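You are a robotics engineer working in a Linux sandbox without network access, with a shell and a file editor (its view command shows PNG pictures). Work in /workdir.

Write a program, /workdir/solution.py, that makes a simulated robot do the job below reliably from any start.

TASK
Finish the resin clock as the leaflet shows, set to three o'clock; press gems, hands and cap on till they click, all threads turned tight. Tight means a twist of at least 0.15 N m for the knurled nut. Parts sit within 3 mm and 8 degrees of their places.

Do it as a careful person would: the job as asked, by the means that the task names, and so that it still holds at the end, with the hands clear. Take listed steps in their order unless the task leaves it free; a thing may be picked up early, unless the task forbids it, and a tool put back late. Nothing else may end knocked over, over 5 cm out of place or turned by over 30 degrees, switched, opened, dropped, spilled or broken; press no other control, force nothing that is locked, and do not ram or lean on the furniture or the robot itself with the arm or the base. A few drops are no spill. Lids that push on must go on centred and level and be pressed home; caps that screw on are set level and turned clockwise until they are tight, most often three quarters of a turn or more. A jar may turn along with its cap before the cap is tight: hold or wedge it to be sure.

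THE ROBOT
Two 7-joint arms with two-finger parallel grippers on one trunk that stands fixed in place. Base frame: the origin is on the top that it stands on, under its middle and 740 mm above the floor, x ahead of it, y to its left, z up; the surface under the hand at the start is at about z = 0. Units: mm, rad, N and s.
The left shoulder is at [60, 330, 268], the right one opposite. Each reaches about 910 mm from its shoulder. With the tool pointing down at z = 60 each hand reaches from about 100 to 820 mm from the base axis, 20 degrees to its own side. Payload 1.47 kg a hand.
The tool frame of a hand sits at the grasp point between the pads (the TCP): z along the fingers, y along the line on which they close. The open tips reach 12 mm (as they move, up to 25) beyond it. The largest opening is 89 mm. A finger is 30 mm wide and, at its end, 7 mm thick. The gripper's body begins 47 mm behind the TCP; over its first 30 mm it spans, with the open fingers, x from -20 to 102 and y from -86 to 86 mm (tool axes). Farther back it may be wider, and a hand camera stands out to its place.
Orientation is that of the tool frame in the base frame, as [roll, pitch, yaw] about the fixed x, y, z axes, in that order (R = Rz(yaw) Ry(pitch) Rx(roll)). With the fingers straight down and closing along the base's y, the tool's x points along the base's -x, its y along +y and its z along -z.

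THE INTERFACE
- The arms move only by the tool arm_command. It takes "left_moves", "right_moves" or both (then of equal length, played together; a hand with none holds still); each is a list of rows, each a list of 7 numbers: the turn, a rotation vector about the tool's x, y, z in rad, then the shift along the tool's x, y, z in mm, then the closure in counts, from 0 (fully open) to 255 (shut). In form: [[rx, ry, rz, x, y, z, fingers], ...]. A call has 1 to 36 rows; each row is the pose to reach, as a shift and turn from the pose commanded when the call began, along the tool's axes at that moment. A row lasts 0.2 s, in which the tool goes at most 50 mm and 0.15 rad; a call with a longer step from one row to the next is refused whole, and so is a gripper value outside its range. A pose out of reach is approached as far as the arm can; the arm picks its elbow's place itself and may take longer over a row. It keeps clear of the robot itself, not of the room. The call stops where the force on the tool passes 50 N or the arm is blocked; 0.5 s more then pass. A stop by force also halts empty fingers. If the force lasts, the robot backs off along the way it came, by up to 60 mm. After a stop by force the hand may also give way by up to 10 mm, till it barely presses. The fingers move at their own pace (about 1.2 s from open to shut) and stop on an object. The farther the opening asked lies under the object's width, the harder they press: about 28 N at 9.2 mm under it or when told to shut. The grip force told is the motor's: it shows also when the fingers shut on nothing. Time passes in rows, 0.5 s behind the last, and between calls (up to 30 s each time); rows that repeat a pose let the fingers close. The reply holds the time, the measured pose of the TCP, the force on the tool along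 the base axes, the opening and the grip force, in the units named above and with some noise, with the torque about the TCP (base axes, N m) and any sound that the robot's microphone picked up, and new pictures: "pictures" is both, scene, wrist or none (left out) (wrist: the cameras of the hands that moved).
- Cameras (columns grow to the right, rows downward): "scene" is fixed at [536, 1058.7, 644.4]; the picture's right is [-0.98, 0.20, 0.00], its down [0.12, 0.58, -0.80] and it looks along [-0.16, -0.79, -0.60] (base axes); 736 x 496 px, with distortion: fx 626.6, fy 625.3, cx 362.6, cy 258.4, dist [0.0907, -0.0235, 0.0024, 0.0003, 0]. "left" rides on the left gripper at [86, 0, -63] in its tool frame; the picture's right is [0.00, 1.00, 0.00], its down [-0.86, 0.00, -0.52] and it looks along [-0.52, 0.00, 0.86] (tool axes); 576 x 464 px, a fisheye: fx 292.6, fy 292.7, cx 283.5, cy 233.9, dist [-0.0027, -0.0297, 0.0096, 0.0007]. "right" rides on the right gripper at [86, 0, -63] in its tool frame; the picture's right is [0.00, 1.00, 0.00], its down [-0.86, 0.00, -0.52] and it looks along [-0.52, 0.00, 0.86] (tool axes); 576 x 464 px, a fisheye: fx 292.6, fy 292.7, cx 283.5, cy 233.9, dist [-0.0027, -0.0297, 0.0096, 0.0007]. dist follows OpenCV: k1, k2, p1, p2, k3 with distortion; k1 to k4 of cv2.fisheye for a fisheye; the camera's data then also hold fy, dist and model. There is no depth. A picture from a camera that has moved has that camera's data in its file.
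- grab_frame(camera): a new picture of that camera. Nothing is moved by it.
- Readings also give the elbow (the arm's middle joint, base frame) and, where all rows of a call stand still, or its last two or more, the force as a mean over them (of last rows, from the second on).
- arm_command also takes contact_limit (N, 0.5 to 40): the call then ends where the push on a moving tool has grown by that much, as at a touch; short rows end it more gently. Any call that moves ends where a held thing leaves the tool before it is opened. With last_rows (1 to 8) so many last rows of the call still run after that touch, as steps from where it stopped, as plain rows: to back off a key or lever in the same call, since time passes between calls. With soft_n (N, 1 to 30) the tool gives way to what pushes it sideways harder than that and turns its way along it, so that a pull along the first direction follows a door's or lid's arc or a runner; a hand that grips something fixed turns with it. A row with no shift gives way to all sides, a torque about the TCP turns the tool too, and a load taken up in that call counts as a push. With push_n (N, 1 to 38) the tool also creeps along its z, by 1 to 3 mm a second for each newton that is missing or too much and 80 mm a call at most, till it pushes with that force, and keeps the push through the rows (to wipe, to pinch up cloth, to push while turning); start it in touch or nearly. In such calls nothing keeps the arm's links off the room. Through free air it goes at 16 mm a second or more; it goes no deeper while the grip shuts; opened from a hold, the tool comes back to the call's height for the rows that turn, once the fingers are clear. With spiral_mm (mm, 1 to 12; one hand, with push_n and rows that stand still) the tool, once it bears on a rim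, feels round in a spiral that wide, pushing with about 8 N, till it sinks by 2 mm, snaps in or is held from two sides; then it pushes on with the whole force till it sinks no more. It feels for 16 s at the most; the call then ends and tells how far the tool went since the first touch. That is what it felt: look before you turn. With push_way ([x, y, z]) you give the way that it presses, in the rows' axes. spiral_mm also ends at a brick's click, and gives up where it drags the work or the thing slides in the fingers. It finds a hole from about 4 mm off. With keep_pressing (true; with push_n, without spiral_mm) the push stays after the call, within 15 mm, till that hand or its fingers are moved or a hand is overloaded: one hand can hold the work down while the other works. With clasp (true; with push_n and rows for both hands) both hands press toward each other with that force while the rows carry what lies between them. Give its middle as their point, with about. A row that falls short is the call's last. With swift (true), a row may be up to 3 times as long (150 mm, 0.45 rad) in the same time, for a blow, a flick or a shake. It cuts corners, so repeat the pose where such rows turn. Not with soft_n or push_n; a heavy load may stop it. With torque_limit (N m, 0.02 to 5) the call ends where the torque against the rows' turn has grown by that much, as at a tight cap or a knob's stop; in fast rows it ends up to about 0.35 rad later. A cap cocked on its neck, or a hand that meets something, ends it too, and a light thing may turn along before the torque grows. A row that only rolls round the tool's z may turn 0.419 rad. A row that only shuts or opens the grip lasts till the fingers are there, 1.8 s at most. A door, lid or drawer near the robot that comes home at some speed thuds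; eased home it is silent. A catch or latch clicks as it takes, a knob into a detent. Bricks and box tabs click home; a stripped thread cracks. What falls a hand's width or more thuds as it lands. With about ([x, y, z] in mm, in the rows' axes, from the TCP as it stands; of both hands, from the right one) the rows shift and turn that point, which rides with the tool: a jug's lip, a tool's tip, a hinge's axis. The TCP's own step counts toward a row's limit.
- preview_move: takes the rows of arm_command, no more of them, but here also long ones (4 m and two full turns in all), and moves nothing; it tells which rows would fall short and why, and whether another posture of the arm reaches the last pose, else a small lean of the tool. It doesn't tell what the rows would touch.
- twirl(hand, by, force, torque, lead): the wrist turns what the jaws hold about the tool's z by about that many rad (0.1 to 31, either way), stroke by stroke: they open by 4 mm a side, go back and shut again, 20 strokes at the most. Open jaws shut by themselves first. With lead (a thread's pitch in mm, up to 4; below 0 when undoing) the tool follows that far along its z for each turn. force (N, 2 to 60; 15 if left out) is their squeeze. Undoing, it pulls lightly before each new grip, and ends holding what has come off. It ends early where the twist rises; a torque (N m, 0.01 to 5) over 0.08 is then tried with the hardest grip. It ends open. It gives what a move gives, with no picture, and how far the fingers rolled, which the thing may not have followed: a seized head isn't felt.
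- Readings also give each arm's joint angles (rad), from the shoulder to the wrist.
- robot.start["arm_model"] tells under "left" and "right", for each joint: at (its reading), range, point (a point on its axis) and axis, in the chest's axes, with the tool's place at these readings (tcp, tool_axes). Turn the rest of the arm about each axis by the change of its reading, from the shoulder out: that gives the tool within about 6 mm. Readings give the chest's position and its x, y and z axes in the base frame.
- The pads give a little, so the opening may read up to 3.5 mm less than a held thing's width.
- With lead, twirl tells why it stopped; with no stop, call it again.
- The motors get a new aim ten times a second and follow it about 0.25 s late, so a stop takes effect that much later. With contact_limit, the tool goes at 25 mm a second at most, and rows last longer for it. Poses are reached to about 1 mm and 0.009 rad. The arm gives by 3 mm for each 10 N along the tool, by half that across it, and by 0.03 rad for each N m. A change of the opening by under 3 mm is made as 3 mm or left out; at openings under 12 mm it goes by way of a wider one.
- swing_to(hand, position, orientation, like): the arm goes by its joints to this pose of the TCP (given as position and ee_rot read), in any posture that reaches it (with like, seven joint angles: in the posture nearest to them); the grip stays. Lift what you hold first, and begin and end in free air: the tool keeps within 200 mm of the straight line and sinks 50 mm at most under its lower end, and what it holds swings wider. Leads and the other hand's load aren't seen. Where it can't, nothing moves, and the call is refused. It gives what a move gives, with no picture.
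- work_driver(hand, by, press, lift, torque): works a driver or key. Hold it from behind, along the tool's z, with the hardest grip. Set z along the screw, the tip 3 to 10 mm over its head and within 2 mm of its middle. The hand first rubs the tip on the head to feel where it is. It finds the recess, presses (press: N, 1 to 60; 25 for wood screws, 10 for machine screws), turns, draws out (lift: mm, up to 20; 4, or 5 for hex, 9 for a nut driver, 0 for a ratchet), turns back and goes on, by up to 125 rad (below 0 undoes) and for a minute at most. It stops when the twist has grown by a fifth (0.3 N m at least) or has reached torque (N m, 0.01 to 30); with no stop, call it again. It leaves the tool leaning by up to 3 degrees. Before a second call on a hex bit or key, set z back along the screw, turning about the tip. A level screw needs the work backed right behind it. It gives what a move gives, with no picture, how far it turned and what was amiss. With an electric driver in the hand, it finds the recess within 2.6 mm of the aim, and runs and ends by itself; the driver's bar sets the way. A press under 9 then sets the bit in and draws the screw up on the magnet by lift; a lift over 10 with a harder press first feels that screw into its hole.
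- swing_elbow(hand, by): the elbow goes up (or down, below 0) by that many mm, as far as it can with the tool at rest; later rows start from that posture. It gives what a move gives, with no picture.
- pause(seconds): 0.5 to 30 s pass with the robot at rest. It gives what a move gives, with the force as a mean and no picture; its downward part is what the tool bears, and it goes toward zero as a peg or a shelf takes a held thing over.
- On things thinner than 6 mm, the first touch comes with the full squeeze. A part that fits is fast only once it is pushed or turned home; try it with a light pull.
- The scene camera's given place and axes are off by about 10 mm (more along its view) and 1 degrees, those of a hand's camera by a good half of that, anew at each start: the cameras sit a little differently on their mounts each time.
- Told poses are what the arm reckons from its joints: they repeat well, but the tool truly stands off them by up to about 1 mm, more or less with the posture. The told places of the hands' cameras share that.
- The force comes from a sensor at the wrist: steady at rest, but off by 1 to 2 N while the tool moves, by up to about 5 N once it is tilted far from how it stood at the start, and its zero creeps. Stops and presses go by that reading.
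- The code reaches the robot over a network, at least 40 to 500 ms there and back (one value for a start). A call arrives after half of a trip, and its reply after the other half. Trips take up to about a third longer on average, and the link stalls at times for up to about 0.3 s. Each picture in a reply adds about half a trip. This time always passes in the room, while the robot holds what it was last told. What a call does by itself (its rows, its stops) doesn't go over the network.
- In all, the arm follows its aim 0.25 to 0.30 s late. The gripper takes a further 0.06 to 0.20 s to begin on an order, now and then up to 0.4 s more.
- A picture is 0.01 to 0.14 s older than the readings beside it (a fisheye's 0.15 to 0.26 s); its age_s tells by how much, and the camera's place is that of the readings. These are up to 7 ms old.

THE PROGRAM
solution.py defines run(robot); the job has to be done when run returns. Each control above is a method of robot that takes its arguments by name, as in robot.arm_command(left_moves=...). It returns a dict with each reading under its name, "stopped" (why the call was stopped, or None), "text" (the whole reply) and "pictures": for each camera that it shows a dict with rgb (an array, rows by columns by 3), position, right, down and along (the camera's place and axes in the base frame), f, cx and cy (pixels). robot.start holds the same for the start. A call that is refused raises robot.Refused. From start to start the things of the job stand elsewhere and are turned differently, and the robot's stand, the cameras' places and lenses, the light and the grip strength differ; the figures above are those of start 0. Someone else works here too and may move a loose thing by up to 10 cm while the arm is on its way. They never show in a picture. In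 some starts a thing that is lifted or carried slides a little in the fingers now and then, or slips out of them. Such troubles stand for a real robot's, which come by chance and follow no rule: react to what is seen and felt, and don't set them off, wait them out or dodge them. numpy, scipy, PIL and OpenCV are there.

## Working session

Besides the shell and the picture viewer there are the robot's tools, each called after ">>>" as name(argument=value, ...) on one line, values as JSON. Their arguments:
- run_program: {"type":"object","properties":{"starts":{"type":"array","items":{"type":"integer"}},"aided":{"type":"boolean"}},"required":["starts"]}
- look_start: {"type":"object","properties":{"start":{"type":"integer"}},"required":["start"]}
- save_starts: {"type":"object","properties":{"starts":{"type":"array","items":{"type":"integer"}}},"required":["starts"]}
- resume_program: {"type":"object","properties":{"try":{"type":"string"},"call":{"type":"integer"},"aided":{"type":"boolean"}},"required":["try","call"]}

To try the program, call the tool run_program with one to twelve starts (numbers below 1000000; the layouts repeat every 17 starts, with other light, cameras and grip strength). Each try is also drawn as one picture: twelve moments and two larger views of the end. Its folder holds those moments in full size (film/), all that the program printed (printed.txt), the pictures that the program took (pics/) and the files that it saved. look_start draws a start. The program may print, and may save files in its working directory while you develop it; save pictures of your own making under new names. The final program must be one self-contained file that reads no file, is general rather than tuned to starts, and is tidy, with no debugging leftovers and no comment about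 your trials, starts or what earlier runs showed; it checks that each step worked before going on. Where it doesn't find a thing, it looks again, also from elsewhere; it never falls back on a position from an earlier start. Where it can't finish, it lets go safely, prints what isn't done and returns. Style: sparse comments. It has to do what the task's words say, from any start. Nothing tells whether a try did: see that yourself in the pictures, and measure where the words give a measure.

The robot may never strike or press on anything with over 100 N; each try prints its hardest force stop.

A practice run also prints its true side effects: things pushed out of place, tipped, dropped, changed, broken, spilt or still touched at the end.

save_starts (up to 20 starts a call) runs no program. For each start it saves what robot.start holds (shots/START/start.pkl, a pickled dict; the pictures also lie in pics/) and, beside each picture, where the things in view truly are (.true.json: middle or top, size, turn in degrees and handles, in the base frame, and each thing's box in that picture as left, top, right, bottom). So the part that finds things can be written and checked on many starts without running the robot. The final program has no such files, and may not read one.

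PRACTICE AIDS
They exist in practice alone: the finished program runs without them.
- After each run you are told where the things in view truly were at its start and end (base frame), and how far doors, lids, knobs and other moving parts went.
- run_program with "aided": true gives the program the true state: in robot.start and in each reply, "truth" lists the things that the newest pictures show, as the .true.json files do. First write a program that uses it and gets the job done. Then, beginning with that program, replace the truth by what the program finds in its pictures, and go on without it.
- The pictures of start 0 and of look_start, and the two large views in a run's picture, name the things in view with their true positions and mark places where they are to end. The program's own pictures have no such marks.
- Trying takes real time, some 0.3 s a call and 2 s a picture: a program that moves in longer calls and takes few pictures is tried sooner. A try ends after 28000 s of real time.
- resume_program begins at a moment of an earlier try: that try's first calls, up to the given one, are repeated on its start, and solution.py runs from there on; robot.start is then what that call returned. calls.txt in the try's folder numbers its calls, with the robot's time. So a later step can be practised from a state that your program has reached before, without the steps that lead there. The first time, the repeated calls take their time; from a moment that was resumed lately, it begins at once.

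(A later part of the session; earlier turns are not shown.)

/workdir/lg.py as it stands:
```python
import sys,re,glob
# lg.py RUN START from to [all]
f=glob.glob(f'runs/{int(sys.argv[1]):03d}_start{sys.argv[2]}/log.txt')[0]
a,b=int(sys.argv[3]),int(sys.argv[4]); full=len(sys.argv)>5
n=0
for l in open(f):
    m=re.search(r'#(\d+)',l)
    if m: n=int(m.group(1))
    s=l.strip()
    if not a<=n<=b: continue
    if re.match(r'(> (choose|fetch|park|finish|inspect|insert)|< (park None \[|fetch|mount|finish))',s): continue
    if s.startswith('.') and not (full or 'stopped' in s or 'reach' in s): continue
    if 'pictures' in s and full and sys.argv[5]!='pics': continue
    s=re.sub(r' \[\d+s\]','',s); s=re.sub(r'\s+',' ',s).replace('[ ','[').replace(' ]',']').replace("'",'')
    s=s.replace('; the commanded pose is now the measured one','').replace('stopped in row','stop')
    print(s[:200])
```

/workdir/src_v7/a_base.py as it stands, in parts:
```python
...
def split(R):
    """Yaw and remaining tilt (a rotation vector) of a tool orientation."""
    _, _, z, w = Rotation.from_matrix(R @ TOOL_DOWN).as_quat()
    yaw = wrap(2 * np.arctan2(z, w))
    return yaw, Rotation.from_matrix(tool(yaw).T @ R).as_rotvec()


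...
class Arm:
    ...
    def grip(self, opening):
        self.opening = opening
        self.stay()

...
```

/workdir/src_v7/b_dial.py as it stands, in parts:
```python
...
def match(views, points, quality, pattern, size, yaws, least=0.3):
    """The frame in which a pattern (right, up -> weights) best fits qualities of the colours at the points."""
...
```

>>> run_program(starts=[1103,1111,1101,1109,1107,1100], aided=true)

```text
start 1103: the program ran to its end; ended at 1045 s after 544 calls; force stops 0; side effects: none; picture: runs/062_start1103/film.png
truly, at the start (base frame, mm): pink rosette middle [140.0, -152.0, 4.0], turned -44.0 degrees; red gem middle [516.0, 78.0, 11.0], turned 143.0 degrees; red gem middle [676.0, 274.0, 11.0], turned 92.0 degrees; black gem middle [360.0, 335.0, 11.0], turned 16.0 degrees; orange gem middle [542.0, 187.0, 11.0], turned -165.0 degrees; orange gem middle [196.0, 250.0, 11.0], turned 54.0 degrees; black gem middle [595.0, 195.0, 11.0], turned -51.0 degrees; green gem middle [292.0, 361.0, 11.0], turned -42.0 degrees; green gem middle [758.0, 330.0, 11.0], turned 175.0 degrees; black gem middle [720.0, 223.0, 11.0], turned 1.0 degrees; purple gem middle [613.0, 428.0, 11.0], turned -1.0 degrees; purple gem middle [643.0, 318.0, 11.0], turned 6.0 degrees; black gem middle [242.0, 403.0, 11.0], turned 136.0 degrees; knurled nut middle [239.0, -89.0, 5.0], turned 97.0 degrees; hour hand middle [173.0, -69.0, 5.0], turned -101.0 degrees; minute hand middle [92.0, 100.0, 5.0], turned 5.0 degrees
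truly, at the end (base frame, mm): pink rosette middle [140.0, -152.0, 4.0], turned -44.0 degrees; red gem middle [714.0, 346.0, 9.0], turned -146.0 degrees; red gem middle [372.0, 28.0, 35.0], turned 113.0 degrees; black gem middle [360.0, 335.0, 11.0], turned 16.0 degrees; orange gem middle [542.0, 187.0, 11.0], turned -165.0 degrees; orange gem middle [196.0, 250.0, 11.0], turned 54.0 degrees; black gem middle [595.0, 195.0, 11.0], turned -51.0 degrees; green gem middle [292.0, 361.0, 11.0], turned -42.0 degrees; green gem middle [758.0, 330.0, 11.0], turned 175.0 degrees; black gem middle [720.0, 223.0, 11.0], turned 1.0 degrees; purple gem middle [613.0, 428.0, 11.0], turned -1.0 degrees; purple gem middle [647.0, 351.0, 11.0], turned -15.0 degrees; black gem middle [242.0, 403.0, 11.0], turned 136.0 degrees; knurled nut middle [239.0, -89.0, 5.0], turned 97.0 degrees; hour hand middle [173.0, -69.0, 5.0], turned -101.0 degrees; minute hand middle [92.0, 100.0, 5.0], turned 5.0 degrees
TALLY red gem at 1 1 | 3 | 3 | 3 | 1 | 3 | 3
events search recover set_down set_down search recover set_down set_down search recover set_down swing+ take- search recover search recover search recover set_down set_down search recover swing+ set_down swing+ set_down calls 454 937s

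start 1111: the program ran to its end; ended at 1496 s after 653 calls; force stops 0; side effects: none; picture: runs/062_start1111/film.png
truly, at the start (base frame, mm): pink rosette middle [454.0, -386.0, 4.0], turned -63.0 degrees; red gem middle [165.0, 38.0, 11.0], turned 106.0 degrees; red gem middle [461.0, 154.0, 11.0], turned 39.0 degrees; black gem middle [204.0, 1.0, 11.0], turned 100.0 degrees; orange gem middle [204.0, 134.0, 11.0], turned -24.0 degrees; orange gem middle [199.0, -64.0, 11.0], turned -126.0 degrees; black gem middle [391.0, 254.0, 11.0], turned -78.0 degrees; green gem middle [162.0, -128.0, 11.0], turned -64.0 degrees; green gem middle [506.0, 102.0, 11.0], turned 122.0 degrees; black gem middle [442.0, 15.0, 11.0], turned 168.0 degrees; purple gem middle [458.0, 81.0, 9.0], turned -86.0 degrees; purple gem middle [574.0, 184.0, 11.0], turned -75.0 degrees; black gem middle [155.0, -19.0, 11.0], turned -166.0 degrees; knurled nut middle [163.0, -230.0, 5.0], turned -78.0 degrees; hour hand middle [348.0, -434.0, 5.0], turned 166.0 degrees; minute hand middle [260.0, -393.0, 5.0], turned 134.0 degrees
truly, at the end (base frame, mm): pink rosette middle [454.0, -386.0, 4.0], turned -63.0 degrees; red gem middle [165.0, 38.0, 11.0], turned 106.0 degrees; red gem middle [461.0, 154.0, 11.0], turned 39.0 degrees; black gem middle [204.0, 1.0, 11.0], turned 100.0 degrees; orange gem middle [314.0, -252.0, 35.0], turned 152.0 degrees; orange gem middle [608.0, 106.0, 8.0], turned 170.0 degrees; black gem middle [391.0, 254.0, 11.0], turned -78.0 degrees; green gem middle [162.0, -128.0, 11.0], turned -64.0 degrees; green gem middle [501.0, 105.0, 11.0], turned 125.0 degrees; black gem middle [442.0, 15.0, 11.0], turned 168.0 degrees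; purple gem middle [458.0, 81.0, 9.0], turned -86.0 degrees; purple gem middle [574.0, 184.0, 11.0], turned -75.0 degrees; black gem middle [154.0, -12.0, 9.0], turned -162.0 degrees; knurled nut middle [163.0, -230.0, 5.0], turned -78.0 degrees; hour hand middle [349.0, -434.0, 5.0], turned 164.0 degrees; minute hand middle [260.0, -393.0, 5.0], turned 134.0 degrees
TALLY orange gem at 4 1 | 3 | 3 | 3 | 2 | 3 | 4
events swing+ swing+ search recover take- set_down search recover HIGH set_down swing+ set_down search recover set_down swing+ set_down search recover set_down search recover set_down set_down search recover set_down HIGH swing- swing+ search recover set_down set_down swing+ calls 544 1292s

start 1101: the program ran to its end; ended at 1572 s after 805 calls; force stops 0; side effects: none; picture: runs/062_start1101/film.png
truly, at the start (base frame, mm): pink rosette middle [165.0, 12.0, 4.0], turned -163.0 degrees; red gem middle [703.0, 314.0, 11.0], turned -98.0 degrees; red gem middle [366.0, 368.0, 11.0], turned 60.0 degrees; black gem middle [253.0, 391.0, 11.0], turned 102.0 degrees; orange gem middle [473.0, 421.0, 11.0], turned -4.0 degrees; orange gem middle [620.0, 277.0, 8.0], turned 115.0 degrees; black gem middle [605.0, 228.0, 11.0], turned -154.0 degrees; green gem middle [653.0, 303.0, 11.0], turned -4.0 degrees; green gem middle [791.0, 398.0, 11.0], turned -17.0 degrees; black gem middle [602.0, 549.0, 11.0], turned 56.0 degrees; purple gem middle [401.0, 409.0, 11.0], turned 66.0 degrees; purple gem middle [368.0, 497.0, 11.0], turned 45.0 degrees; black gem middle [337.0, 400.0, 11.0], turned 179.0 degrees; knurled nut middle [265.0, 99.0, 5.0], turned -116.0 degrees; minute hand middle [283.0, 5.0, 5.0], turned 21.0 degrees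; spindle cap middle [105.0, 207.0, 7.0], turned -13.0 degrees
truly, at the end (base frame, mm): pink rosette middle [165.0, 12.0, 4.0], turned -163.0 degrees; red gem middle [703.0, 314.0, 11.0], turned -98.0 degrees; red gem middle [366.0, 368.0, 11.0], turned 60.0 degrees; black gem middle [372.0, 507.0, 11.0], turned 34.0 degrees; orange gem middle [473.0, 421.0, 11.0], turned -4.0 degrees; orange gem middle [620.0, 277.0, 8.0], turned 115.0 degrees; black gem middle [605.0, 228.0, 11.0], turned -154.0 degrees; green gem middle [653.0, 303.0, 11.0], turned -4.0 degrees; green gem middle [791.0, 398.0, 11.0], turned -17.0 degrees; black gem middle [485.0, 123.0, 35.0], turned -162.0 degrees; purple gem middle [411.0, 396.0, 9.0], turned 43.0 degrees; purple gem middle [337.0, 484.0, 11.0], turned 149.0 degrees; black gem middle [486.0, 319.0, 9.0], turned -33.0 degrees; knurled nut middle [265.0, 99.0, 5.0], turned -116.0 degrees; hour hand middle [37.0, 170.0, 5.0], turned -92.0 degrees; minute hand middle [280.0, 2.0, 5.0], turned 12.0 degrees
TALLY black gem at 12 1 | 5 | 1 | 7 | 3 | 3 | 4
events swing+ search recover take- take- set_down swing+ set_down search recover search recover search take- set_down set_down set_down swing+ set_down set_down survey search recover search recover set_down set_down search recover set_down set_down search recover set_down set_down swing+ set_down calls 659 1468s

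start 1109: the program ran to its end; ended at 1714 s after 761 calls; force stops 0; side effects: none; picture: runs/062_start1109/film.png
truly, at the start (base frame, mm): pink rosette middle [557.0, -257.0, 4.0], turned 118.0 degrees; red gem middle [84.0, -31.0, 11.0], turned -152.0 degrees; red gem middle [257.0, 90.0, 11.0], turned -46.0 degrees; black gem middle [453.0, 7.0, 11.0], turned -26.0 degrees; orange gem middle [133.0, 160.0, 11.0], turned 79.0 degrees; orange gem middle [299.0, -10.0, 9.0], turned 45.0 degrees; black gem middle [280.0, 126.0, 11.0], turned 99.0 degrees; green gem middle [138.0, -109.0, 11.0], turned -140.0 degrees; green gem middle [95.0, 203.0, 11.0], turned -127.0 degrees; black gem middle [238.0, -258.0, 11.0], turned -140.0 degrees; purple gem middle [59.0, -78.0, 11.0], turned -143.0 degrees; purple gem middle [41.0, 134.0, 11.0], turned 32.0 degrees; black gem middle [336.0, 57.0, 11.0], turned 1.0 degrees; knurled nut middle [549.0, -336.0, 5.0], turned 21.0 degrees; hour hand middle [644.0, -261.0, 5.0], turned 134.0 degrees; minute hand middle [569.0, -161.0, 5.0], turned -45.0 degrees
truly, at the end (base frame, mm): 
TALLY black gem at 12 1 | 4 | 3 | 1 | 7 | 4 | 3
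events search recover set_down swing+ set_down set_down swing+ search recover set_down swing+ set_down swing+ search recover search recover set_down take- set_down set_down swing+ set_down set_down swing+ survey search recover search set_down set_down search recover set_down HIGH swing- swing+ set_down search recover mount calls 620 1560s

start 1107: the program ran to its end; ended at 1414 s after 663 calls; force stops 0; side effects: none; picture: runs/062_start1107/film.png
truly, at the start (base frame, mm): pink rosette middle [118.0, -183.0, 4.0], turned 52.0 degrees; red gem middle [465.0, -105.0, 11.0], turned 35.0 degrees; red gem middle [482.0, -29.0, 11.0], turned 106.0 degrees; black gem middle [504.0, 54.0, 11.0], turned 112.0 degrees; orange gem middle [199.0, -264.0, 11.0], turned -66.0 degrees; orange gem middle [366.0, -126.0, 11.0], turned 134.0 degrees; black gem middle [464.0, -39.0, 11.0], turned -133.0 degrees; green gem middle [534.0, -49.0, 11.0], turned 174.0 degrees; green gem middle [231.0, -33.0, 11.0], turned -83.0 degrees; black gem middle [402.0, 167.0, 11.0], turned -146.0 degrees; purple gem middle [197.0, -176.0, 11.0], turned 4.0 degrees; purple gem middle [145.0, -90.0, 11.0], turned -35.0 degrees; black gem middle [179.0, 6.0, 11.0], turned -26.0 degrees; knurled nut middle [173.0, -338.0, 5.0], turned -24.0 degrees; hour hand middle [359.0, -481.0, 5.0], turned -87.0 degrees; minute hand middle [446.0, -572.0, 5.0], turned -93.0 degrees
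truly, at the end (base frame, mm): pink rosette middle [118.0, -183.0, 4.0], turned 52.0 degrees; red gem middle [465.0, -105.0, 11.0], turned 35.0 degrees; red gem middle [482.0, -29.0, 11.0], turned 106.0 degrees; black gem middle [504.0, 54.0, 11.0], turned 112.0 degrees; orange gem middle [313.0, -353.0, 35.0], turned 46.0 degrees; orange gem middle [366.0, -126.0, 11.0], turned 134.0 degrees; black gem middle [464.0, -39.0, 11.0], turned -133.0 degrees; green gem middle [534.0, -49.0, 11.0], turned 174.0 degrees; green gem middle [231.0, -33.0, 11.0], turned -83.0 degrees; black gem middle [402.0, 167.0, 11.0], turned -146.0 degrees; purple gem middle [197.0, -176.0, 11.0], turned 4.0 degrees; purple gem middle [145.0, -90.0, 11.0], turned -35.0 degrees; black gem middle [179.0, 6.0, 11.0], turned -26.0 degrees; knurled nut middle [173.0, -338.0, 5.0], turned -24.0 degrees; hour hand middle [359.0, -481.0, 5.0], turned -87.0 degrees; minute hand middle [446.0, -572.0, 5.0], turned -93.0 degrees
TALLY orange gem at 4 1 | 3 | 3 | 3 | 2 | 3 | 3
events search recover set_down elbow-1 swing+ set_down search recover set_down swing+ set_down search recover set_down set_down search recover swing+ HIGH swing- swing+ set_down search recover set_down set_down swing+ search recover swing+ set_down HIGH swing- swing+ set_down calls 554 1176s

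start 1100: the program ran to its end; ended at 1145 s after 550 calls; force stops 0; side effects: none; picture: runs/062_start1100/film.png
truly, at the start (base frame, mm): pink rosette middle [477.0, -366.0, 4.0], turned 74.0 degrees; red gem middle [136.0, -163.0, 11.0], turned -23.0 degrees; red gem middle [284.0, 53.0, 11.0], turned -152.0 degrees; black gem middle [234.0, -403.0, 11.0], turned 77.0 degrees; orange gem middle [186.0, 80.0, 11.0], turned -149.0 degrees; orange gem middle [27.0, -90.0, 11.0], turned 42.0 degrees; black gem middle [268.0, 156.0, 11.0], turned 146.0 degrees; green gem middle [373.0, -458.0, 11.0], turned 15.0 degrees; green gem middle [366.0, 3.0, 11.0], turned 134.0 degrees; black gem middle [177.0, -320.0, 11.0], turned 7.0 degrees; purple gem middle [243.0, 83.0, 11.0], turned 133.0 degrees; purple gem middle [251.0, 15.0, 11.0], turned -2.0 degrees; black gem middle [315.0, -18.0, 11.0], turned -26.0 degrees; knurled nut middle [530.0, -298.0, 5.0], turned 158.0 degrees; hour hand middle [651.0, -342.0, 5.0], turned -19.0 degrees; minute hand middle [324.0, -553.0, 5.0], turned -121.0 degrees
truly, at the end (base frame, mm): pink rosette middle [477.0, -368.0, 4.0], turned 75.0 degrees; red gem middle [136.0, -163.0, 11.0], turned -23.0 degrees; red gem middle [284.0, 53.0, 11.0], turned -152.0 degrees; black gem middle [234.0, -403.0, 11.0], turned 77.0 degrees; orange gem middle [440.0, -347.0, 9.0], turned 4.0 degrees; orange gem middle [401.0, -311.0, 35.0], turned -91.0 degrees; black gem middle [268.0, 156.0, 11.0], turned 146.0 degrees; green gem middle [373.0, -458.0, 11.0], turned 15.0 degrees; green gem middle [366.0, 3.0, 11.0], turned 134.0 degrees; black gem middle [177.0, -320.0, 11.0], turned 7.0 degrees;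 purple gem middle [243.0, 83.0, 11.0], turned 133.0 degrees; purple gem middle [251.0, 15.0, 11.0], turned -2.0 degrees; black gem middle [315.0, -18.0, 11.0], turned -26.0 degrees; knurled nut middle [530.0, -298.0, 5.0], turned 158.0 degrees; hour hand middle [651.0, -342.0, 5.0], turned -19.0 degrees; minute hand middle [324.0, -553.0, 5.0], turned -121.0 degrees
TALLY orange gem at 4 1 | 2 | 3 | 2 | 4 | 3 | 2
events swing+ search recover set_down search recover set_down swing+ set_down search recover set_down search recover search take- search take- search take- search recover set_down set_down search recover set_down calls 456 1074s
```

```bash
cd /workdir; grep -n -B8 -A4 "elbow room" runs/062_start1107/log.txt | cut -c1-210; echo; tail -32 runs/062_start1109/log.txt | cut -c1-200
```

```text
166-    . #119 320 r   [ 360.8 -726.4   21.1] F [ 0.5 -0.2  0. ] g 17.9 q [ 0.7  1.3 -1.2  2.5  3.1  0.7 -1.7] e389
167-    . #120 325 r  {'contact_limit': 2.5} [ 361.2 -724.9   13. ] F [ 0.3 -0.1  1.1] g 17.9 q [ 0.8  1.4 -1.1  2.5  3.1  0.7 -1.6] e421 TOUCH
168-    . #121 326 r   [ 361.2 -724.9   12.9] F [0.7 0.  0.3] g 31.7 q [ 0.8  1.4 -1.1  2.5  3.1  0.7 -1.6] e421
169-    . #122 328 r   [ 348.  -702.8   28.2] F [0.7 0.  0.1] g 31.7 q [ 0.9  1.4 -1.2  2.6  3.   0.7 -1.6] e424
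170-  < set_down None [283s]
171-< fetch None [283s]
172-> fetch #122 orange gem at 4 <orange gem [ 360.8 -725.1   12.5] yaw 300 tilt 0 fl 0 m 1.00 s 0 mg 0> 1
173-  . #123 331 r   [ 397.3 -439.5  186.5] F [ 1.  -0.7  0.7] g 31.7 q [ 1.9  1.1 -2.3  2.8  1.   1.  -0.7] e250
174:  ! elbow room -1 [ 12.8 -82.  425.1]
175-  . #124 333 r swing_elbow {'by': 200} [ 396.9 -439.2  186. ] F [0.7 0.  0.2] g 31.7 q [ 2.5  0.8 -2.8  2.9  0.3  0.6 -0.1] e72
176-  . #125 336 r   [ 433.1 -255.5  240.5] F [0.5 0.  0. ] g 31.7 q [ 2.5  0.5 -2.4  2.2  0.3  1.3 -0.1] e96
177-  . #126 340 r swing_to {'position': [431.08114087006135, -255.96436238655645, 264.2855397690791], 'orientation': [-3.141457853685167, -0.0015521549231358733, 0.06806994925506915], 'like': [0.19710992379260
178-  ! swing [ 0.2 -0.3  0.   2.3  0.   1.2  0.1] False

    . #604 1675 r   [ 514.4 -515.4  110.3] F [ 1.3 -0.6  0.7] g 88.3
    . #605 1676 r   [ 515.1 -513.9   65. ] F [ 1.8 -0.7  1.3] g 88.3
    . #606 1678 r  {'pictures': 'wrist'} [ 514.9 -514.1   64.8] F [ 1.3 -0.7  1.1] g 88.3
  < examine <black gem [ 514.1 -497.8   12.5] yaw 0 tilt 0 fl 0 m 0.93 s 383 mg 59> [1528s]
     truth [('black gem', [514.0, -498.0, 11.0], 87.0, 0)]
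  > choose #606 r  2
  < choose <grip black gem yaw 30 lean 0.00 swing 0.00 depth 2.0 tip [ 514.1 -497.8   10.5] open 34> [1530s]
  > take #606 r <grip black gem yaw 30 lean 0.00 swing 0.00 depth 2.0 tip [ 514.1 -497.8   10.5] open 34>
    . #607 1684 r   [ 514.1 -498.9  109.7] F [ 1.1 -0.9  0.9] g 33.1
    . #608 1685 r   [ 514.5 -499.3   66.3] F [ 1.6 -0.4  0.9] g 33.1
    . #609 1686 r  {'pictures': 'wrist'} [ 514.2 -498.7   65.8] F [ 1.1 -0.8  1.1] g 33.1
    . #610 1689 r  {'contact_limit': 8} [ 513.7 -497.8   26.6] F [ 1.3 -0.8  0.9] g 33.1
    . #611 1692 r  {'contact_limit': 5} [ 514.4 -498.    10.9] F [ 1.2 -0.7  0.8] g 33.1 e63
    . #612 1694 r   [ 514.4 -498.    11. ] F [ 1.2 -0.9  0.8] g 22.1 e63
    . #613 1695 r   [ 514.5 -498.3   35.9] F [ 1.2 -0.4  0.1] g 22.1
  < take True [1540s]
< fetch r [1540s]
> mount #613 r black gem at 12
  > find_hole #613 r 12 
    . #614 1699 r   [ 474.8 -337.2   44.6] F [ 1.3 -1.3  1.3] g 0.0 stopped in row 12 (right hand): the held thing left the tool; the commanded pose is now the measured one
  < find_hole [441.9 -80.9  32. ] [1544s]
  > recover #614 r
    > search #614 r [ 474.8 -337.2   44.6]
      . #615 1702 r   [ 475.1 -337.8  210.8] F [ 1.2 -1.   0.6] g 88.0
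      . #616 1703 r  {'pictures': 'wrist'} [ 475.2 -337.8  210.4] F [ 1.3 -0.8  0.7] g 88.0
      . #617 1707 r   [ 475.  -337.8  209.9] F [ 1.1 -1.   0.8] g 88.0
      . #618 1710 r   [ 474.9 -336.8  209.9] F [ 1.  -0.7  0.6] g 88.0
      . #619 1712 r   [ 475.1 -337.2  210. ] F [ 1.3 -0.7  0.9] g 88.0 q [ 0.8 -0.3 -0.7  2.2 -0.2  1.1 -2.2]
      . #620 1714 r  {'pictures': 'wrist'} [ 475.1 -337.1  210. ] F [ 1.1 -0.8  0.8] g 88.0 q [ 0.8 -0.3 -0.7  2.2 -0.2  1.1 -2.2]
    < search None [1560s]
  < recover None [1560s]
< mount None [1560s]
```

```bash
cd /workdir; for s in 1103 1111 1101 1100; do echo == $s; grep "> search\|< examine\|< take False" runs/062_start$s/log.txt | sed 's/ yaw [0-9]* / /; s/ fl .*>//; s/\[[0-9]*s\]//; s/  */ /g; s/< examine//; s/> search/\n S/' | tr -d '\n' | sed 's/ S #/\n S #/g' | cut -c1-260; echo; done
```

```text
== 1103
  <red gem [676.9 274.2 12.5] tilt 0  
 S #87 l [480.3 393.2 59.7]  <red gem [370.7 506.1 8.5] tilt 180   <red gem [418.6 578.2 9. ] tilt 90   <red gem [452.1 611.4 12.5] tilt 0  
 S #154 l [379. 422.5 59.3]  <red gem [376.4 451.7 9.5] tilt 135   <red gem [452.6 611.3 9. ] tilt 90   <red gem [452.1 610.7 12.5] tilt 0  
 S #210 l [371.9 396.7 58.1]  <red gem [298.7 313.4 9. ] tilt 90   <red gem [452.8 610.4 12.5] tilt 0  < take False  
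 S #248 l [452.6 610.9 35.8]  <red gem [453.3 610.6 12.5] tilt 0  
 S #272 l [300.8 3.2 60.4]  <red gem [516.8 78.3 12.5] tilt 0  
 S #299 l [439.9 194.6 60. ]  <red gem [439.9 228. 9. ] tilt 90   <red gem [485.3 583. 9. ] tilt 90   <red gem [592.4 575.4 12.5] tilt 0  
 S #362 l [495.1 196.2 59.5]  <red gem [451.6 605. 8.5] tilt 180   <red gem [453.2 611.9 9. ] tilt 90   <red gem [452.1 610.3 12.5] tilt 0 

== 1111
  <orange gem [203.8 134.7 12.5] tilt 0  
 S #97 r [ 241.5 -520.3 59.6]  <orange gem [ 297.3 -545.7 9. ] tilt 90  < take False   <orange gem [ 297.2 -546. 9. ] tilt 90   <orange gem [ 429.2 -660.4 12.5] tilt 0  
 S #149 r [196.4 -65.6 59.8]  <orange gem [213.6 -92.6 8.5] tilt 180   <orange gem [ 398.7 -584.6 9. ] tilt 90   <orange gem [ 430.3 -660. 12.5] tilt 0  
 S #232 r [ 398.4 -498.1 59.8]  <orange gem [ 423.5 -475.4 8.5] tilt 180   <orange gem [ 393.9 -587.1 9. ] tilt 90   <orange gem [ 429.5 -659.7 12.5] tilt 0  
 S #311 r [ 310.4 -415.2 60.2]  <orange gem [ 310.5 -400.7 9.9] tilt 53   <orange gem [ 429.2 -660.2 12.5] tilt 0  
 S #356 r [379.2 132.8 57.9]  <orange gem [406.1 117.5 23.5] tilt 180   <orange gem [ 394.6 -695. 9. ] tilt 90   <orange gem [ 394.1 -694.5 12.5] tilt 0  
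 S #415 r [ 279.9 -142.1 59.7]  <orange gem [ 291.9 -103.7 41.5] tilt 135   <orange gem [ 430.9 -624.9 9. ] tilt 90  
 S #485 r [ 362.3 -697.6 30.1]  <orange gem [105.9 -21.3 9.9] tilt 53   <orange gem [ 429.1 -659.3 12.5] tilt 0 

== 1101
  <black gem [602.6 549.8 12.5] tilt 0  
 S #95 l [542.6 367. 59.9]  <black gem [584.6 343.8 18.5] tilt 0  < take False   <black gem [588.2 349.7 18.5] tilt 0  < take False   <black gem [587.5 346.6 23.5] tilt 180   <black gem [487.8 611.2 11. ] tilt 90   <black gem [453.5 644.8 12.5] tilt 0  
 S #180 l [370.9 428.8 59.8]  <black gem [337.2 399.6 12.5] tilt 0  
 S #206 l [525. 365.3 60.3]  <black gem [486.9 320.2 11. ] tilt 45  
 S #222 l [486.9 320.2 11. ] < take False   <black gem [414.3 439.2 8.5] tilt 180   <black gem [433.7 503.4 8.5] tilt 180   <black gem [452.5 507.4 11. ] tilt 90   <black gem [454.2 643.2 11. ] tilt 45   <black gem [452.6 644. 11. ] tilt 45   <black gem [253.2
 S #410 l [390.7 430. 60.9]  <black gem [395.1 466. 8.5] tilt 180  
 S #434 l [440.3 497. 44.4]  <black gem [453. 638.7 11. ] tilt 45   <black gem [453.5 645.7 12.5] tilt 0  
 S #480 l [307.4 -15.3 59.8]  <black gem [361.5 9.3 10.4] tilt 141   <black gem [486.5 575.7 11. ] tilt 90   <black gem [453.2 645.3 12.5] tilt 0  
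 S #551 l [387.9 102.7 59.3]  <black gem [378.1 116.8 42.4] tilt 141   <black gem [454.1 660.3 8.5] tilt 180   <black gem [453.2 646.4 11. ] tilt 90   <black gem [453.4 645.3 12.5] tilt 0 

== 1100
  <orange gem [185. 80.5 12.5] tilt 0  
 S #95 r [ 552.6 -556. 59.7]  <orange gem [ 677.4 -552.4 9. ] tilt 90   <orange gem [ 514.6 -568.6 12.5] tilt 0  
 S #142 r [ 269.5 -164.6 59.7]  <orange gem [ 196.6 -138.9 24.5] tilt 135   <orange gem [ 442.5 -639.1 9. ] tilt 90   <orange gem [ 514.9 -567.5 12.5] tilt 0  
 S #207 r [ 344.5 -544.7 59.4]  <orange gem [ 363.1 -541.2 9.9] tilt 53   <orange gem [ 513.8 -567.5 12.5] tilt 0  
 S #244 r [ 496.7 -284.6 60. ]  <orange gem [ 439.1 -344.4 9. ] tilt 90  
 S #260 r [ 439.1 -344.4 9. ] < take False   <orange gem [ 439.8 -344. 9. ] tilt 90  
 S #282 r [ 439.8 -344. 9. ] < take False   <orange gem [ 439. -344.5 9. ] tilt 90  
 S #305 r [ 439. -344.5 9. ] < take False   <orange gem [ 26.2 -89.2 12.5] tilt 0  
 S #339 r [ 377.2 -365.8 59.2]  <orange gem [ 416.5 -413.9 9. ] tilt 90   <orange gem [ 515.4 -567.7 9. ] tilt 90   <orange gem [ 514.3 -567.3 12.5] tilt 0  
 S #393 r [ 469.8 -587.3 60.1]  <orange gem [ 516.1 -639.4 9.9] tilt 53   <orange gem [ 513.9 -568.2 12.5] tilt 0 
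```

```bash
cd /workdir; python3 lg.py 62 1100 248 306 all | grep -v "^! no\|g 8[89]" | cut -c1-190
```

```text
< search None
< recover None
=== ROUND orange gem at 4 4
> examine #251 r <orange gem [441.4 -343.2 12.5] yaw 0 tilt 0 fl 0 m 2.00 s 201 mg inf>
< examine <orange gem [439.1 -344.4 9.] yaw 96 tilt 90 fl 0 m 0.83 s 382 mg 44>
truth [(orange gem, [440.0, -347.0, 9.0], 4.0, 90)]
< choose None
< choose <grip orange gem yaw 141 lean 0.00 swing 0.00 depth 2.0 tip [445.3 -349.4 7.] open 30>
> take #253 r <grip orange gem yaw 141 lean 0.00 swing 0.00 depth 2.0 tip [445.3 -349.4 7.] open 30>
. #254 646 r [443.4 -350. 109.8] F [-0.2 0.5 0.5] g 29.5
. #255 648 r [445.9 -349.7 62.] F [0. 0.2 0.6] g 29.5
. #257 652 r {contact_limit: 8} [444.8 -349.5 22.6] F [0.1 0.3 0.5] g 29.5
. #258 653 r {contact_limit: 5} [445.4 -349.1 20.] F [-0.4 0.5 1.] g 29.5 TOUCH
. #259 654 r [445.4 -349.2 20.] F [-0.2 0.5 0.7] g 29.5
. #260 656 r [444.9 -349.1 49.9] F [-0.2 0.5 0.1] g 29.5
> search #260 r [439.1 -344.4 9.]
< search None
< take False
> examine #267 r <orange gem [440.5 -344. 12.5] yaw 0 tilt 0 fl 0 m 0.66 s 189 mg inf>
< examine <orange gem [439.8 -344. 9.] yaw 94 tilt 90 fl 0 m 0.79 s 382 mg 65>
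truth [(orange gem, [440.0, -347.0, 9.0], 4.0, 90)]
< choose None
< choose <grip orange gem yaw 319 lean 0.20 swing 0.00 depth 2.0 tip [445.4 -348.8 5.5] open 30>
> take #273 r <grip orange gem yaw 319 lean 0.20 swing 0.00 depth 2.0 tip [445.4 -348.8 5.5] open 30>
. #274 702 r [444. -359.6 109.7] F [-0.1 0.6 0.4] g 29.5
. #275 705 r [448.7 -357.4 110.6] F [-0.2 0.6 0.4] g 29.5
. #276 709 r [453.3 -355.8 109.7] F [-0.5 0.5 0.4] g 29.5
. #277 710 r [453.3 -356.6 58.9] F [-0.3 0.7 0.9] g 29.5
. #279 714 r {contact_limit: 8} [448. -351.1 21.8] F [-0.3 0.5 0.9] g 29.5
. #280 717 r {contact_limit: 5} [447.9 -350.1 10.6] F [-0.8 0.8 1.9] g 29.5 TOUCH
. #281 718 r [447. -350.6 10.8] F [-0.3 0.4 1.5] g 29.5
. #282 719 r [451.3 -354.1 40.5] F [-0.2 0.6 0.6] g 29.5
> search #282 r [439.8 -344. 9.]
< search None
< take False
> examine #292 r <orange gem [439.3 -344.5 12.5] yaw 0 tilt 0 fl 0 m 0.72 s 231 mg inf>
< examine <orange gem [439. -344.5 9.] yaw 94 tilt 90 fl 0 m 0.77 s 310 mg 110>
truth [(orange gem, [440.0, -347.0, 9.0], 4.0, 90)]
< choose None
< choose <grip orange gem yaw 319 lean -0.20 swing 0.00 depth 2.0 tip [445.2 -349.8 8.6] open 30>
> take #298 r <grip orange gem yaw 319 lean -0.20 swing 0.00 depth 2.0 tip [445.2 -349.8 8.6] open 30>
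. #299 785 r [444. -341.9 110.1] F [-0.2 0.6 0.4] g 30.2
. #300 787 r [437.6 -342.9 62.] F [0. 0.6 0.] g 30.2
. #302 791 r {contact_limit: 8} [442.8 -348.4 24.1] F [-0.1 0.7 0.3] g 30.2
. #303 792 r {contact_limit: 5} [443.6 -347.7 23.2] F [-0.1 0.4 0.3] g 30.2 TOUCH
. #304 793 r [443.6 -347.7 23.2] F [-0.1 0.4 0.3] g 30.2
. #305 795 r [438.4 -344.1 51.9] F [0. 0.7 -0.2] g 30.2
> search #305 r [439. -344.5 9.]
```

```bash
cd /workdir; python3 lg.py 62 1101 206 410 | grep -v "^! no\|^> examine\|^< take True\|^< set_down\|^> take\|^< search\|^< recover\|^! held" | cut -c1-170
```

```text
> recover #206 l
> search #206 l [525. 365.3 60.3]
=== ROUND black gem at 12 3
< examine <black gem [486.9 320.2 11.] yaw 60 tilt 45 fl 0 m 0.72 s 311 mg 179>
truth [(black gem, [486.0, 319.0, 9.0], -33.0, 45)]
< choose <grip black gem yaw 240 lean -0.11 swing 0.79 depth 2.0 tip [489.2 324.4 8.4] open 34>
> search #222 l [486.9 320.2 11.]
< take False
< examine <black gem [414.3 439.2 8.5] yaw 0 tilt 180 fl 0 m 0.89 s 291 mg 70>
truth [(black gem, [414.0, 439.0, 11.0], 162.0, 180)]
< choose <grip black gem yaw 203 lean -0.52 swing 1.57 depth -0.8 tip [415.4 439.7 8.7] open 34>
> set_down #247 l
. #252 606 l [452.8 505.6 30.5] F [1.6 0. -0.6] g 0.0 stop 1 (left hand): the held thing left the tool
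< examine <black gem [433.7 503.4 8.5] yaw 0 tilt 180 fl 0 m 0.85 s 237 mg 90>
truth [(black gem, [433.0, 503.0, 11.0], -33.0, 180)]
< choose <grip black gem yaw 225 lean -0.52 swing 1.57 depth -0.8 tip [434.6 504.3 8.7] open 34>
> set_down #277 l
< examine <black gem [452.5 507.4 11.] yaw 130 tilt 90 fl 0 m 0.83 s 272 mg 84>
truth [(black gem, [455.0, 506.0, 11.0], 90.0, 90)]
< choose <grip black gem yaw 310 lean -0.52 swing 1.57 depth 1.0 tip [451.2 509.1 8.7] open 34>
> set_down #296 l
. #309 732 l [464.5 651. 110.3] F [0.1 0.4 -0.4] g 88.8 q [-0.5 1.2 -0.7 0.6 -2.6 -1.6 2.7] e231 left hand out of reach, approached as far as the arm can: row 2 (row 2: j
. #311 734 l [464.5 651. 110.3] F [0. 0.4 -0.4] g 88.8 q [-0.5 1.2 -0.7 0.6 -2.6 -1.6 2.7] e231 left hand out of reach, approached as far as the arm can: row 2 (row 2: jo
< examine <black gem [454.2 643.2 11.] yaw 118 tilt 45 fl 0 m 0.92 s 325 mg 61>
truth [(black gem, [455.0, 642.0, 9.0], -71.0, 45)]
! swing [0.4 -0.3 0. 2.3 0. 1.2 -2.] False
< choose <grip black gem yaw 118 lean 0.00 swing 0.00 depth 2.0 tip [454.2 643.2 9.] open 34>
> set_down #327 l
< examine <black gem [452.6 644. 11.] yaw 203 tilt 45 fl 0 m 0.87 s 312 mg 336>
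truth [(black gem, [454.0, 646.0, 9.0], 21.0, 45)]
< choose <grip black gem yaw 203 lean 0.30 swing -0.79 depth 2.0 tip [452.3 643.9 8.8] open 34>
> set_down #351 l
> survey #358 False
< survey None
<rosette [165.2 11.8 4.] yaw 17 tilt 0 fl 0 m 0.88 s 1257 mg inf>
<hour hand [37.9 193.5 4.5] yaw 269 tilt 0 fl 0 m 0.84 s 658 mg 565>
<minute hand [296.9 -29.1 4.5] yaw 111 tilt 0 fl 0 m 0.76 s 588 mg 550>
<red gem [704.3 314.5 12.5] yaw 0 tilt 0 fl 0 m 0.87 s 394 mg inf>
<red gem [366.2 367.4 12.5] yaw 0 tilt 0 fl 0 m 0.89 s 371 mg inf>
<green gem [791.9 398.1 12.5] yaw 0 tilt 0 fl 0 m 0.86 s 384 mg inf>
<purple gem [368.4 496.6 12.5] yaw 0 tilt 0 fl 0 m 0.86 s 338 mg inf>
<purple gem [401.6 408.1 12.5] yaw 0 tilt 0 fl 0 m 0.82 s 337 mg inf>
<green gem [653.8 302.4 12.5] yaw 0 tilt 0 fl 0 m 0.84 s 317 mg inf>
<orange gem [472.8 421. 12.5] yaw 0 tilt 0 fl 0 m 0.76 s 346 mg inf>
<black gem [252.9 389.9 12.5] yaw 0 tilt 0 fl 0 m 0.88 s 292 mg 1019>
<hour hand [9.1 -56.9 4.5] yaw 160 tilt 0 fl 0 m 0.59 s 420 mg 58>
<nut [264.7 98.5 4.5] yaw 0 tilt 0 fl 0 m 0.65 s 338 mg 501>
<orange gem [618.3 275.9 12.5] yaw 0 tilt 0 fl 0 m 0.72 s 279 mg inf>
<black gem [485.8 318.8 12.5] yaw 0 tilt 0 fl 0 m 0.79 s 236 mg 737>
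<minute hand [302.3 117.2 24.5] yaw 137 tilt 0 fl 20 m 0.51 s 363 mg 327>
<black gem [452.6 635.1 12.5] yaw 0 tilt 0 fl 0 m 0.74 s 206 mg 761>
<black gem [604.6 227.1 12.5] yaw 0 tilt 0 fl 0 m 0.69 s 146 mg 631>
<cap [105.4 205.9 6.] yaw 0 tilt 0 fl 0 m 0.58 s 146 mg 508>
< examine <black gem [253.2 390.4 12.5] yaw 0 tilt 0 fl 0 m 0.94 s 354 mg 124>
truth [(black gem, [253.0, 391.0, 11.0], 102.0, 0)]
< choose <grip black gem yaw 165 lean 0.00 swing 0.00 depth 2.0 tip [260.9 388.3 10.5] open 34>
> recover #410 l
> search #410 l [390.7 430. 60.9]
```

```bash
cd /workdir; cat > sd.py <<'E'
import glob,re,sys,collections
for run in sys.argv[1:]:
    ok=0; bad=[]
    for f in sorted(glob.glob(f'runs/{int(run):03d}_*/log.txt')):
        L=[l.strip() for l in open(f)]; pend=None
        for i,l in enumerate(L):
            m=re.match(r'< choose <grip (.*?) yaw (\d+) lean (\S+) swing (\S+)',l)
            if m: grip=m.groups()
            if l.startswith('> set_down'): s0=i; n=l.split()[2]; pend=None
            m=re.match(r'> examine #\d+ \w <(.*?) \[.*tilt (-?\d+) fl 0 m 1.00 s 0',l)
            if m: pend=int(m.group(2))
            elif l.startswith('> examine'): pend=None
            m=re.match(r'< examine <(.*?) \[.*tilt (-?\d+)',l)
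            if m and pend is not None:
                got=int(m.group(2))
                if abs(got-pend)<10 or got==0: ok+=1
                else:
                    last=[x for x in L[s0:i] if 'contact_limit\': 2.5' in x]
                    bad.append((f.split('/')[1][4:],n,grip[0],grip[2],grip[3],pend,got,re.sub(r'\s+',' ',last[0].split('}')[1])[:120] if last else ''))
                pend=None
    print(run,'ok',ok,'bad',len(bad))
    for b in bad: print('  ',*b)
E
python3 sd.py 57 58 61 62; python3 lg.py 62 1101 296 311 all | cut -c1-200
```

```text
57 ok 20 bad 1
   start71 #236 black gem -0.52 1.57 0 45  [ 431.1 -662.5 14.6] F [ 0. -0.4 0.6] g 21.6 e162 TOUCH
58 ok 21 bad 0
61 ok 48 bad 1
   start1101 #156 black gem -0.52 1.57 0 45  [454.7 647.5 17.3] F [-0.7 0.5 0.6] g 20.0 q [ 1.4 -1.2 -2.2 2.6 -0. -1.2 -1.1] e304 TOUCH
62 ok 55 bad 7
   start1101 #247 black gem -0.52 1.57 90 180  [453.4 505.4 12.9] F [1.2 0. 0.1] g 0.0 TOUCH
   start1101 #296 black gem -0.52 1.57 0 45  [454.1 646.6 14.8] F [-1.2 0.8 0.5] g 20.5 e89 TOUCH
   start1101 #570 black gem 0.30 -0.89 90 180  [450.9 644.5 13.1] F [ 0.2 0. -0.5] g 22.3 TOUCH
   start1107 #114 orange gem -0.52 1.57 0 90  [ 361.2 -724.9 13. ] F [ 0.3 -0.1 1.1] g 17.9 q [ 0.8 1.4 -1.1 2.5 3.1 0.7 -1.6] e421 TOUCH
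   start1109 #152 black gem -0.52 1.57 0 45  [ 482.6 -569.9 15.2] F [0.1 0.4 0. ] g 21.1 e80 TOUCH
   start1109 #312 black gem 0.30 -0.79 0 45  [ 478.9 -567.3 11.3] F [0.4 0.4 1.3] g 21.6 TOUCH
   start1109 #338 black gem 0.14 0.79 0 180  [ 482.4 -569.5 14.4] F [0.3 0.3 0.7] g 21.6 TOUCH
. #296 706 l [451.5 510. 35.] F [-0.6 0.6 -0.6] g 20.5 q [0.2 0.3 -0.8 2.4 1.1 0.9 0.8] e73
< take True
> set_down #296 l
. #297 710 l [452.7 562.7 44.4] F [-0.3 0.6 -0.4] g 20.5 q [0.5 0.4 -1. 2.3 0.4 0.6 0.8] e83
. #298 713 l [453.7 624.8 44.1] F [-0.5 0.3 -0.1] g 20.5 q [0.3 0.6 -0.9 2.7 -0.2 -0.8 0.6] e120
. #299 714 l swing_elbow {by: 200} [453.4 625.2 44.1] F [-0.7 0.3 -0.1] g 20.5 e69
. #300 716 l [455. 646.8 34.5] F [-0.6 0.5 -0.2] g 20.5 e74
. #301 717 l [453.7 647.2 20.] F [-1. 0.4 -0.3] g 20.5 e86
. #302 718 l [455.4 647. 20.6] F [-0.7 0.6 -0.3] g 20.5 e80
. #303 719 l [453.9 647.4 20.4] F [-0.9 0.7 -0.2] g 20.5 e84
. #304 722 l {contact_limit: 2.5} [454.1 646.6 14.8] F [-1.2 0.8 0.5] g 20.5 e89 TOUCH
. #305 724 l [454.8 645.8 14.7] F [-0.7 0.6 -0.3] g 36.1 e85
. #306 725 l [432.5 633.2 29.4] F [-0.7 0.6 -0.3] g 36.1 e93
< set_down None
. #307 729 l [462.3 650.6 111.5] F [-0.1 0.3 -0.4] g 88.8 q [-0.3 1. -0.8 1. -2.5 -1.4 2.5] e200
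. #308 730 l swing_elbow {by: 200} [462.3 648.8 110.] F [-0.2 0.5 -0.4] g 88.8 q [-0.4 1. -0.7 1. -2.6 -1.4 2.6] e192
. #309 732 l [464.5 651. 110.3] F [0.1 0.4 -0.4] g 88.8 q [-0.5 1.2 -0.7 0.6 -2.6 -1.6 2.7] e231 left hand out of reach, approached as far as the arm can: row 2 (row 2: joint 6 at its end (1 is at the
. #310 733 l swing_elbow {by: 200} [464.5 651. 110.3] F [0. 0.4 -0.5] g 88.8 q [-0.5 1.2 -0.7 0.6 -2.6 -1.6 2.7] e231
. #311 734 l [464.5 651. 110.3] F [0. 0.4 -0.4] g 88.8 q [-0.5 1.2 -0.7 0.6 -2.6 -1.6 2.7] e231 left hand out of reach, approached as far as the arm can: row 2 (row 2: joint 6 at its end (1 is at the 
```

```bash
cd /workdir; cat > poseerr.py <<'E'
import glob,re,sys,ast,collections
import numpy as np
C=collections.Counter()
for run in sys.argv[1:]:
    for f in sorted(glob.glob(f'runs/{int(run):03d}_*/log.txt')):
        L=[l.strip() for l in open(f)]; n=0
        for i,l in enumerate(L):
            if l.startswith('> examine'): n=l.split()[2]; s0=i
            m=re.match(r'< examine <(.*? gem) \[(.*?)\] yaw (\d+) tilt (-?\d+) fl (\d+) m (\S+) s (\S+) mg (\S+)>',l)
            if m and L[i+1].startswith('truth [('):
                t=ast.literal_eval(L[i+1][6:])[0]; tilt=int(m.group(4)); col='black' if 'black' in m.group(1) else 'col'
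                if t[3]<3 and tilt==0: C[col,'up']+=1; continue
                p=np.array(m.group(2).split(),float); d=np.hypot(*(p[:2]-t[1][:2]))
                ok=abs(t[3]-tilt)<12; C[col,'tilted',ok]+=1
                views=1+sum('pictures' in x for x in L[s0:i])
                if not ok or d>4: print(f.split('/')[1],n,m.group(1),'est',m.group(3),tilt,'m',m.group(6),'mg',m.group(8),'views',views,'truth',t[2],t[3],f'd {d:.1f}')
print(C)
E
python3 poseerr.py 57 58 61 62;  python3 lg.py 62 1109 135 160 | grep -v "^! no" | cut -c1-170;  python3 lg.py 62 1109 295 360 | grep -v "^! no" | cut -c1-170
```

```text
057_start71 #505 orange gem est 76 135 m 0.70 mg 26 views 5 truth -178.0 153 d 1.5
058_start600 #196 black gem est 147 90 m 0.73 mg 49 views 2 truth -112.0 141 d 0.6
061_start1101 #146 black gem est 16 90 m 0.87 mg 49 views 2 truth 60.0 90 d 4.1
061_start1107 #97 black gem est 203 141 m 0.69 mg 49 views 2 truth 77.0 45 d 4.2
062_start1101 #102 black gem est 0 0 m 0.78 mg 43 views 2 truth -121.0 180 d 2.6
062_start1101 #110 black gem est 0 0 m 0.84 mg 50 views 2 truth -121.0 180 d 4.3
062_start1101 #560 black gem est 243 141 m 0.78 mg 66 views 2 truth -149.0 90 d 0.2
062_start1107 #94 orange gem est 135 90 m 0.64 mg 17 views 5 truth -121.0 180 d 2.6
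062_start1109 #300 black gem est 118 45 m 0.74 mg 124 views 3 truth -37.0 180 d 0.2
062_start1109 #319 black gem est 344 45 m 0.83 mg 40 views 2 truth -34.0 180 d 3.1
062_start1109 #326 black gem est 212 45 m 0.75 mg 56 views 3 truth -34.0 180 d 2.1
062_start1109 #349 black gem est 0 180 m 0.87 mg 91 views 4 truth 78.0 135 d 9.0
Counter({('col', 'up'): 282, ('black', 'up'): 147, ('col', 'tilted', True): 91, ('black', 'tilted', True): 53, ('black', 'tilted', False): 9, ('col', 'tilted', False): 2})
> examine #137 r <black gem [444.8 -498.1 11.] yaw 0 tilt 90 fl 0 m 1.00 s 0 mg 0>
< examine <black gem [446.3 -494. 11.] yaw 319 tilt 90 fl 0 m 0.85 s 297 mg 97>
truth [(black gem, [443.0, -494.0, 11.0], -90.0, 90)]
! swing [0.5 -0.3 0. 2.3 0. 1.2 0.7] False
< choose <grip black gem yaw 139 lean -0.52 swing 1.57 depth 1.0 tip [447.9 -495.4 8.7] open 34>
> take #145 r <grip black gem yaw 139 lean -0.52 swing 1.57 depth 1.0 tip [447.9 -495.4 8.7] open 34>
< take True
> set_down #152 r
< set_down None
< search None
< recover None
=== ROUND black gem at 12 4
> examine #300 r <black gem [402.8 -255.9 44.5] yaw 0 tilt 0 fl 32 m 2.00 s 215 mg 63>
< examine <black gem [402.2 -255.9 43.] yaw 118 tilt 45 fl 32 m 0.74 s 234 mg 124>
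truth [(black gem, [402.0, -256.0, 43.0], -37.0, 180)]
< choose <grip black gem yaw 118 lean 0.30 swing -0.79 depth 2.0 tip [402.5 -256.5 41.] open 34>
> take #305 r <grip black gem yaw 118 lean 0.30 swing -0.79 depth 2.0 tip [402.5 -256.5 41.] open 34>
< take True
> set_down #312 r
< set_down None
> examine #319 r <black gem [479.8 -568.1 12.5] yaw 120 tilt 0 fl 0 m 1.00 s 0 mg 0>
< examine <black gem [475.4 -564.1 11.] yaw 344 tilt 45 fl 0 m 0.83 s 309 mg 40>
truth [(black gem, [475.0, -561.0, 11.0], -34.0, 180)]
< choose <grip black gem yaw 164 lean -0.24 swing 0.79 depth 2.0 tip [475.9 -564.3 8.8] open 34>
> take #321 r <grip black gem yaw 164 lean -0.24 swing 0.79 depth 2.0 tip [475.9 -564.3 8.8] open 34>
< take False
> examine #326 r <black gem [475.4 -564.1 11.] yaw 344 tilt 45 fl 0 m 0.83 s 309 mg 40>
< examine <black gem [475.4 -563.1 11.] yaw 212 tilt 45 fl 0 m 0.75 s 252 mg 56>
truth [(black gem, [475.0, -561.0, 11.0], -34.0, 180)]
< choose <grip black gem yaw 32 lean 0.14 swing 0.79 depth 2.0 tip [472.7 -564.8 9.4] open 34>
> take #332 r <grip black gem yaw 32 lean 0.14 swing 0.79 depth 2.0 tip [472.7 -564.8 9.4] open 34>
< take True
> set_down #338 r
< set_down None
> examine #349 r <black gem [479.8 -568.1 12.5] yaw 330 tilt 0 fl 0 m 1.00 s 0 mg 0>
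< examine <black gem [487.9 -572.3 8.5] yaw 0 tilt 180 fl 0 m 0.87 s 257 mg 91>
truth [(black gem, [480.0, -568.0, 12.0], 78.0, 135)]
< choose <grip black gem yaw 157 lean 1.05 swing -1.57 depth 0.7 tip [491.7 -573.9 14.2] open 34>
> take #358 r <grip black gem yaw 157 lean 1.05 swing -1.57 depth 0.7 tip [491.7 -573.9 14.2] open 34>
```

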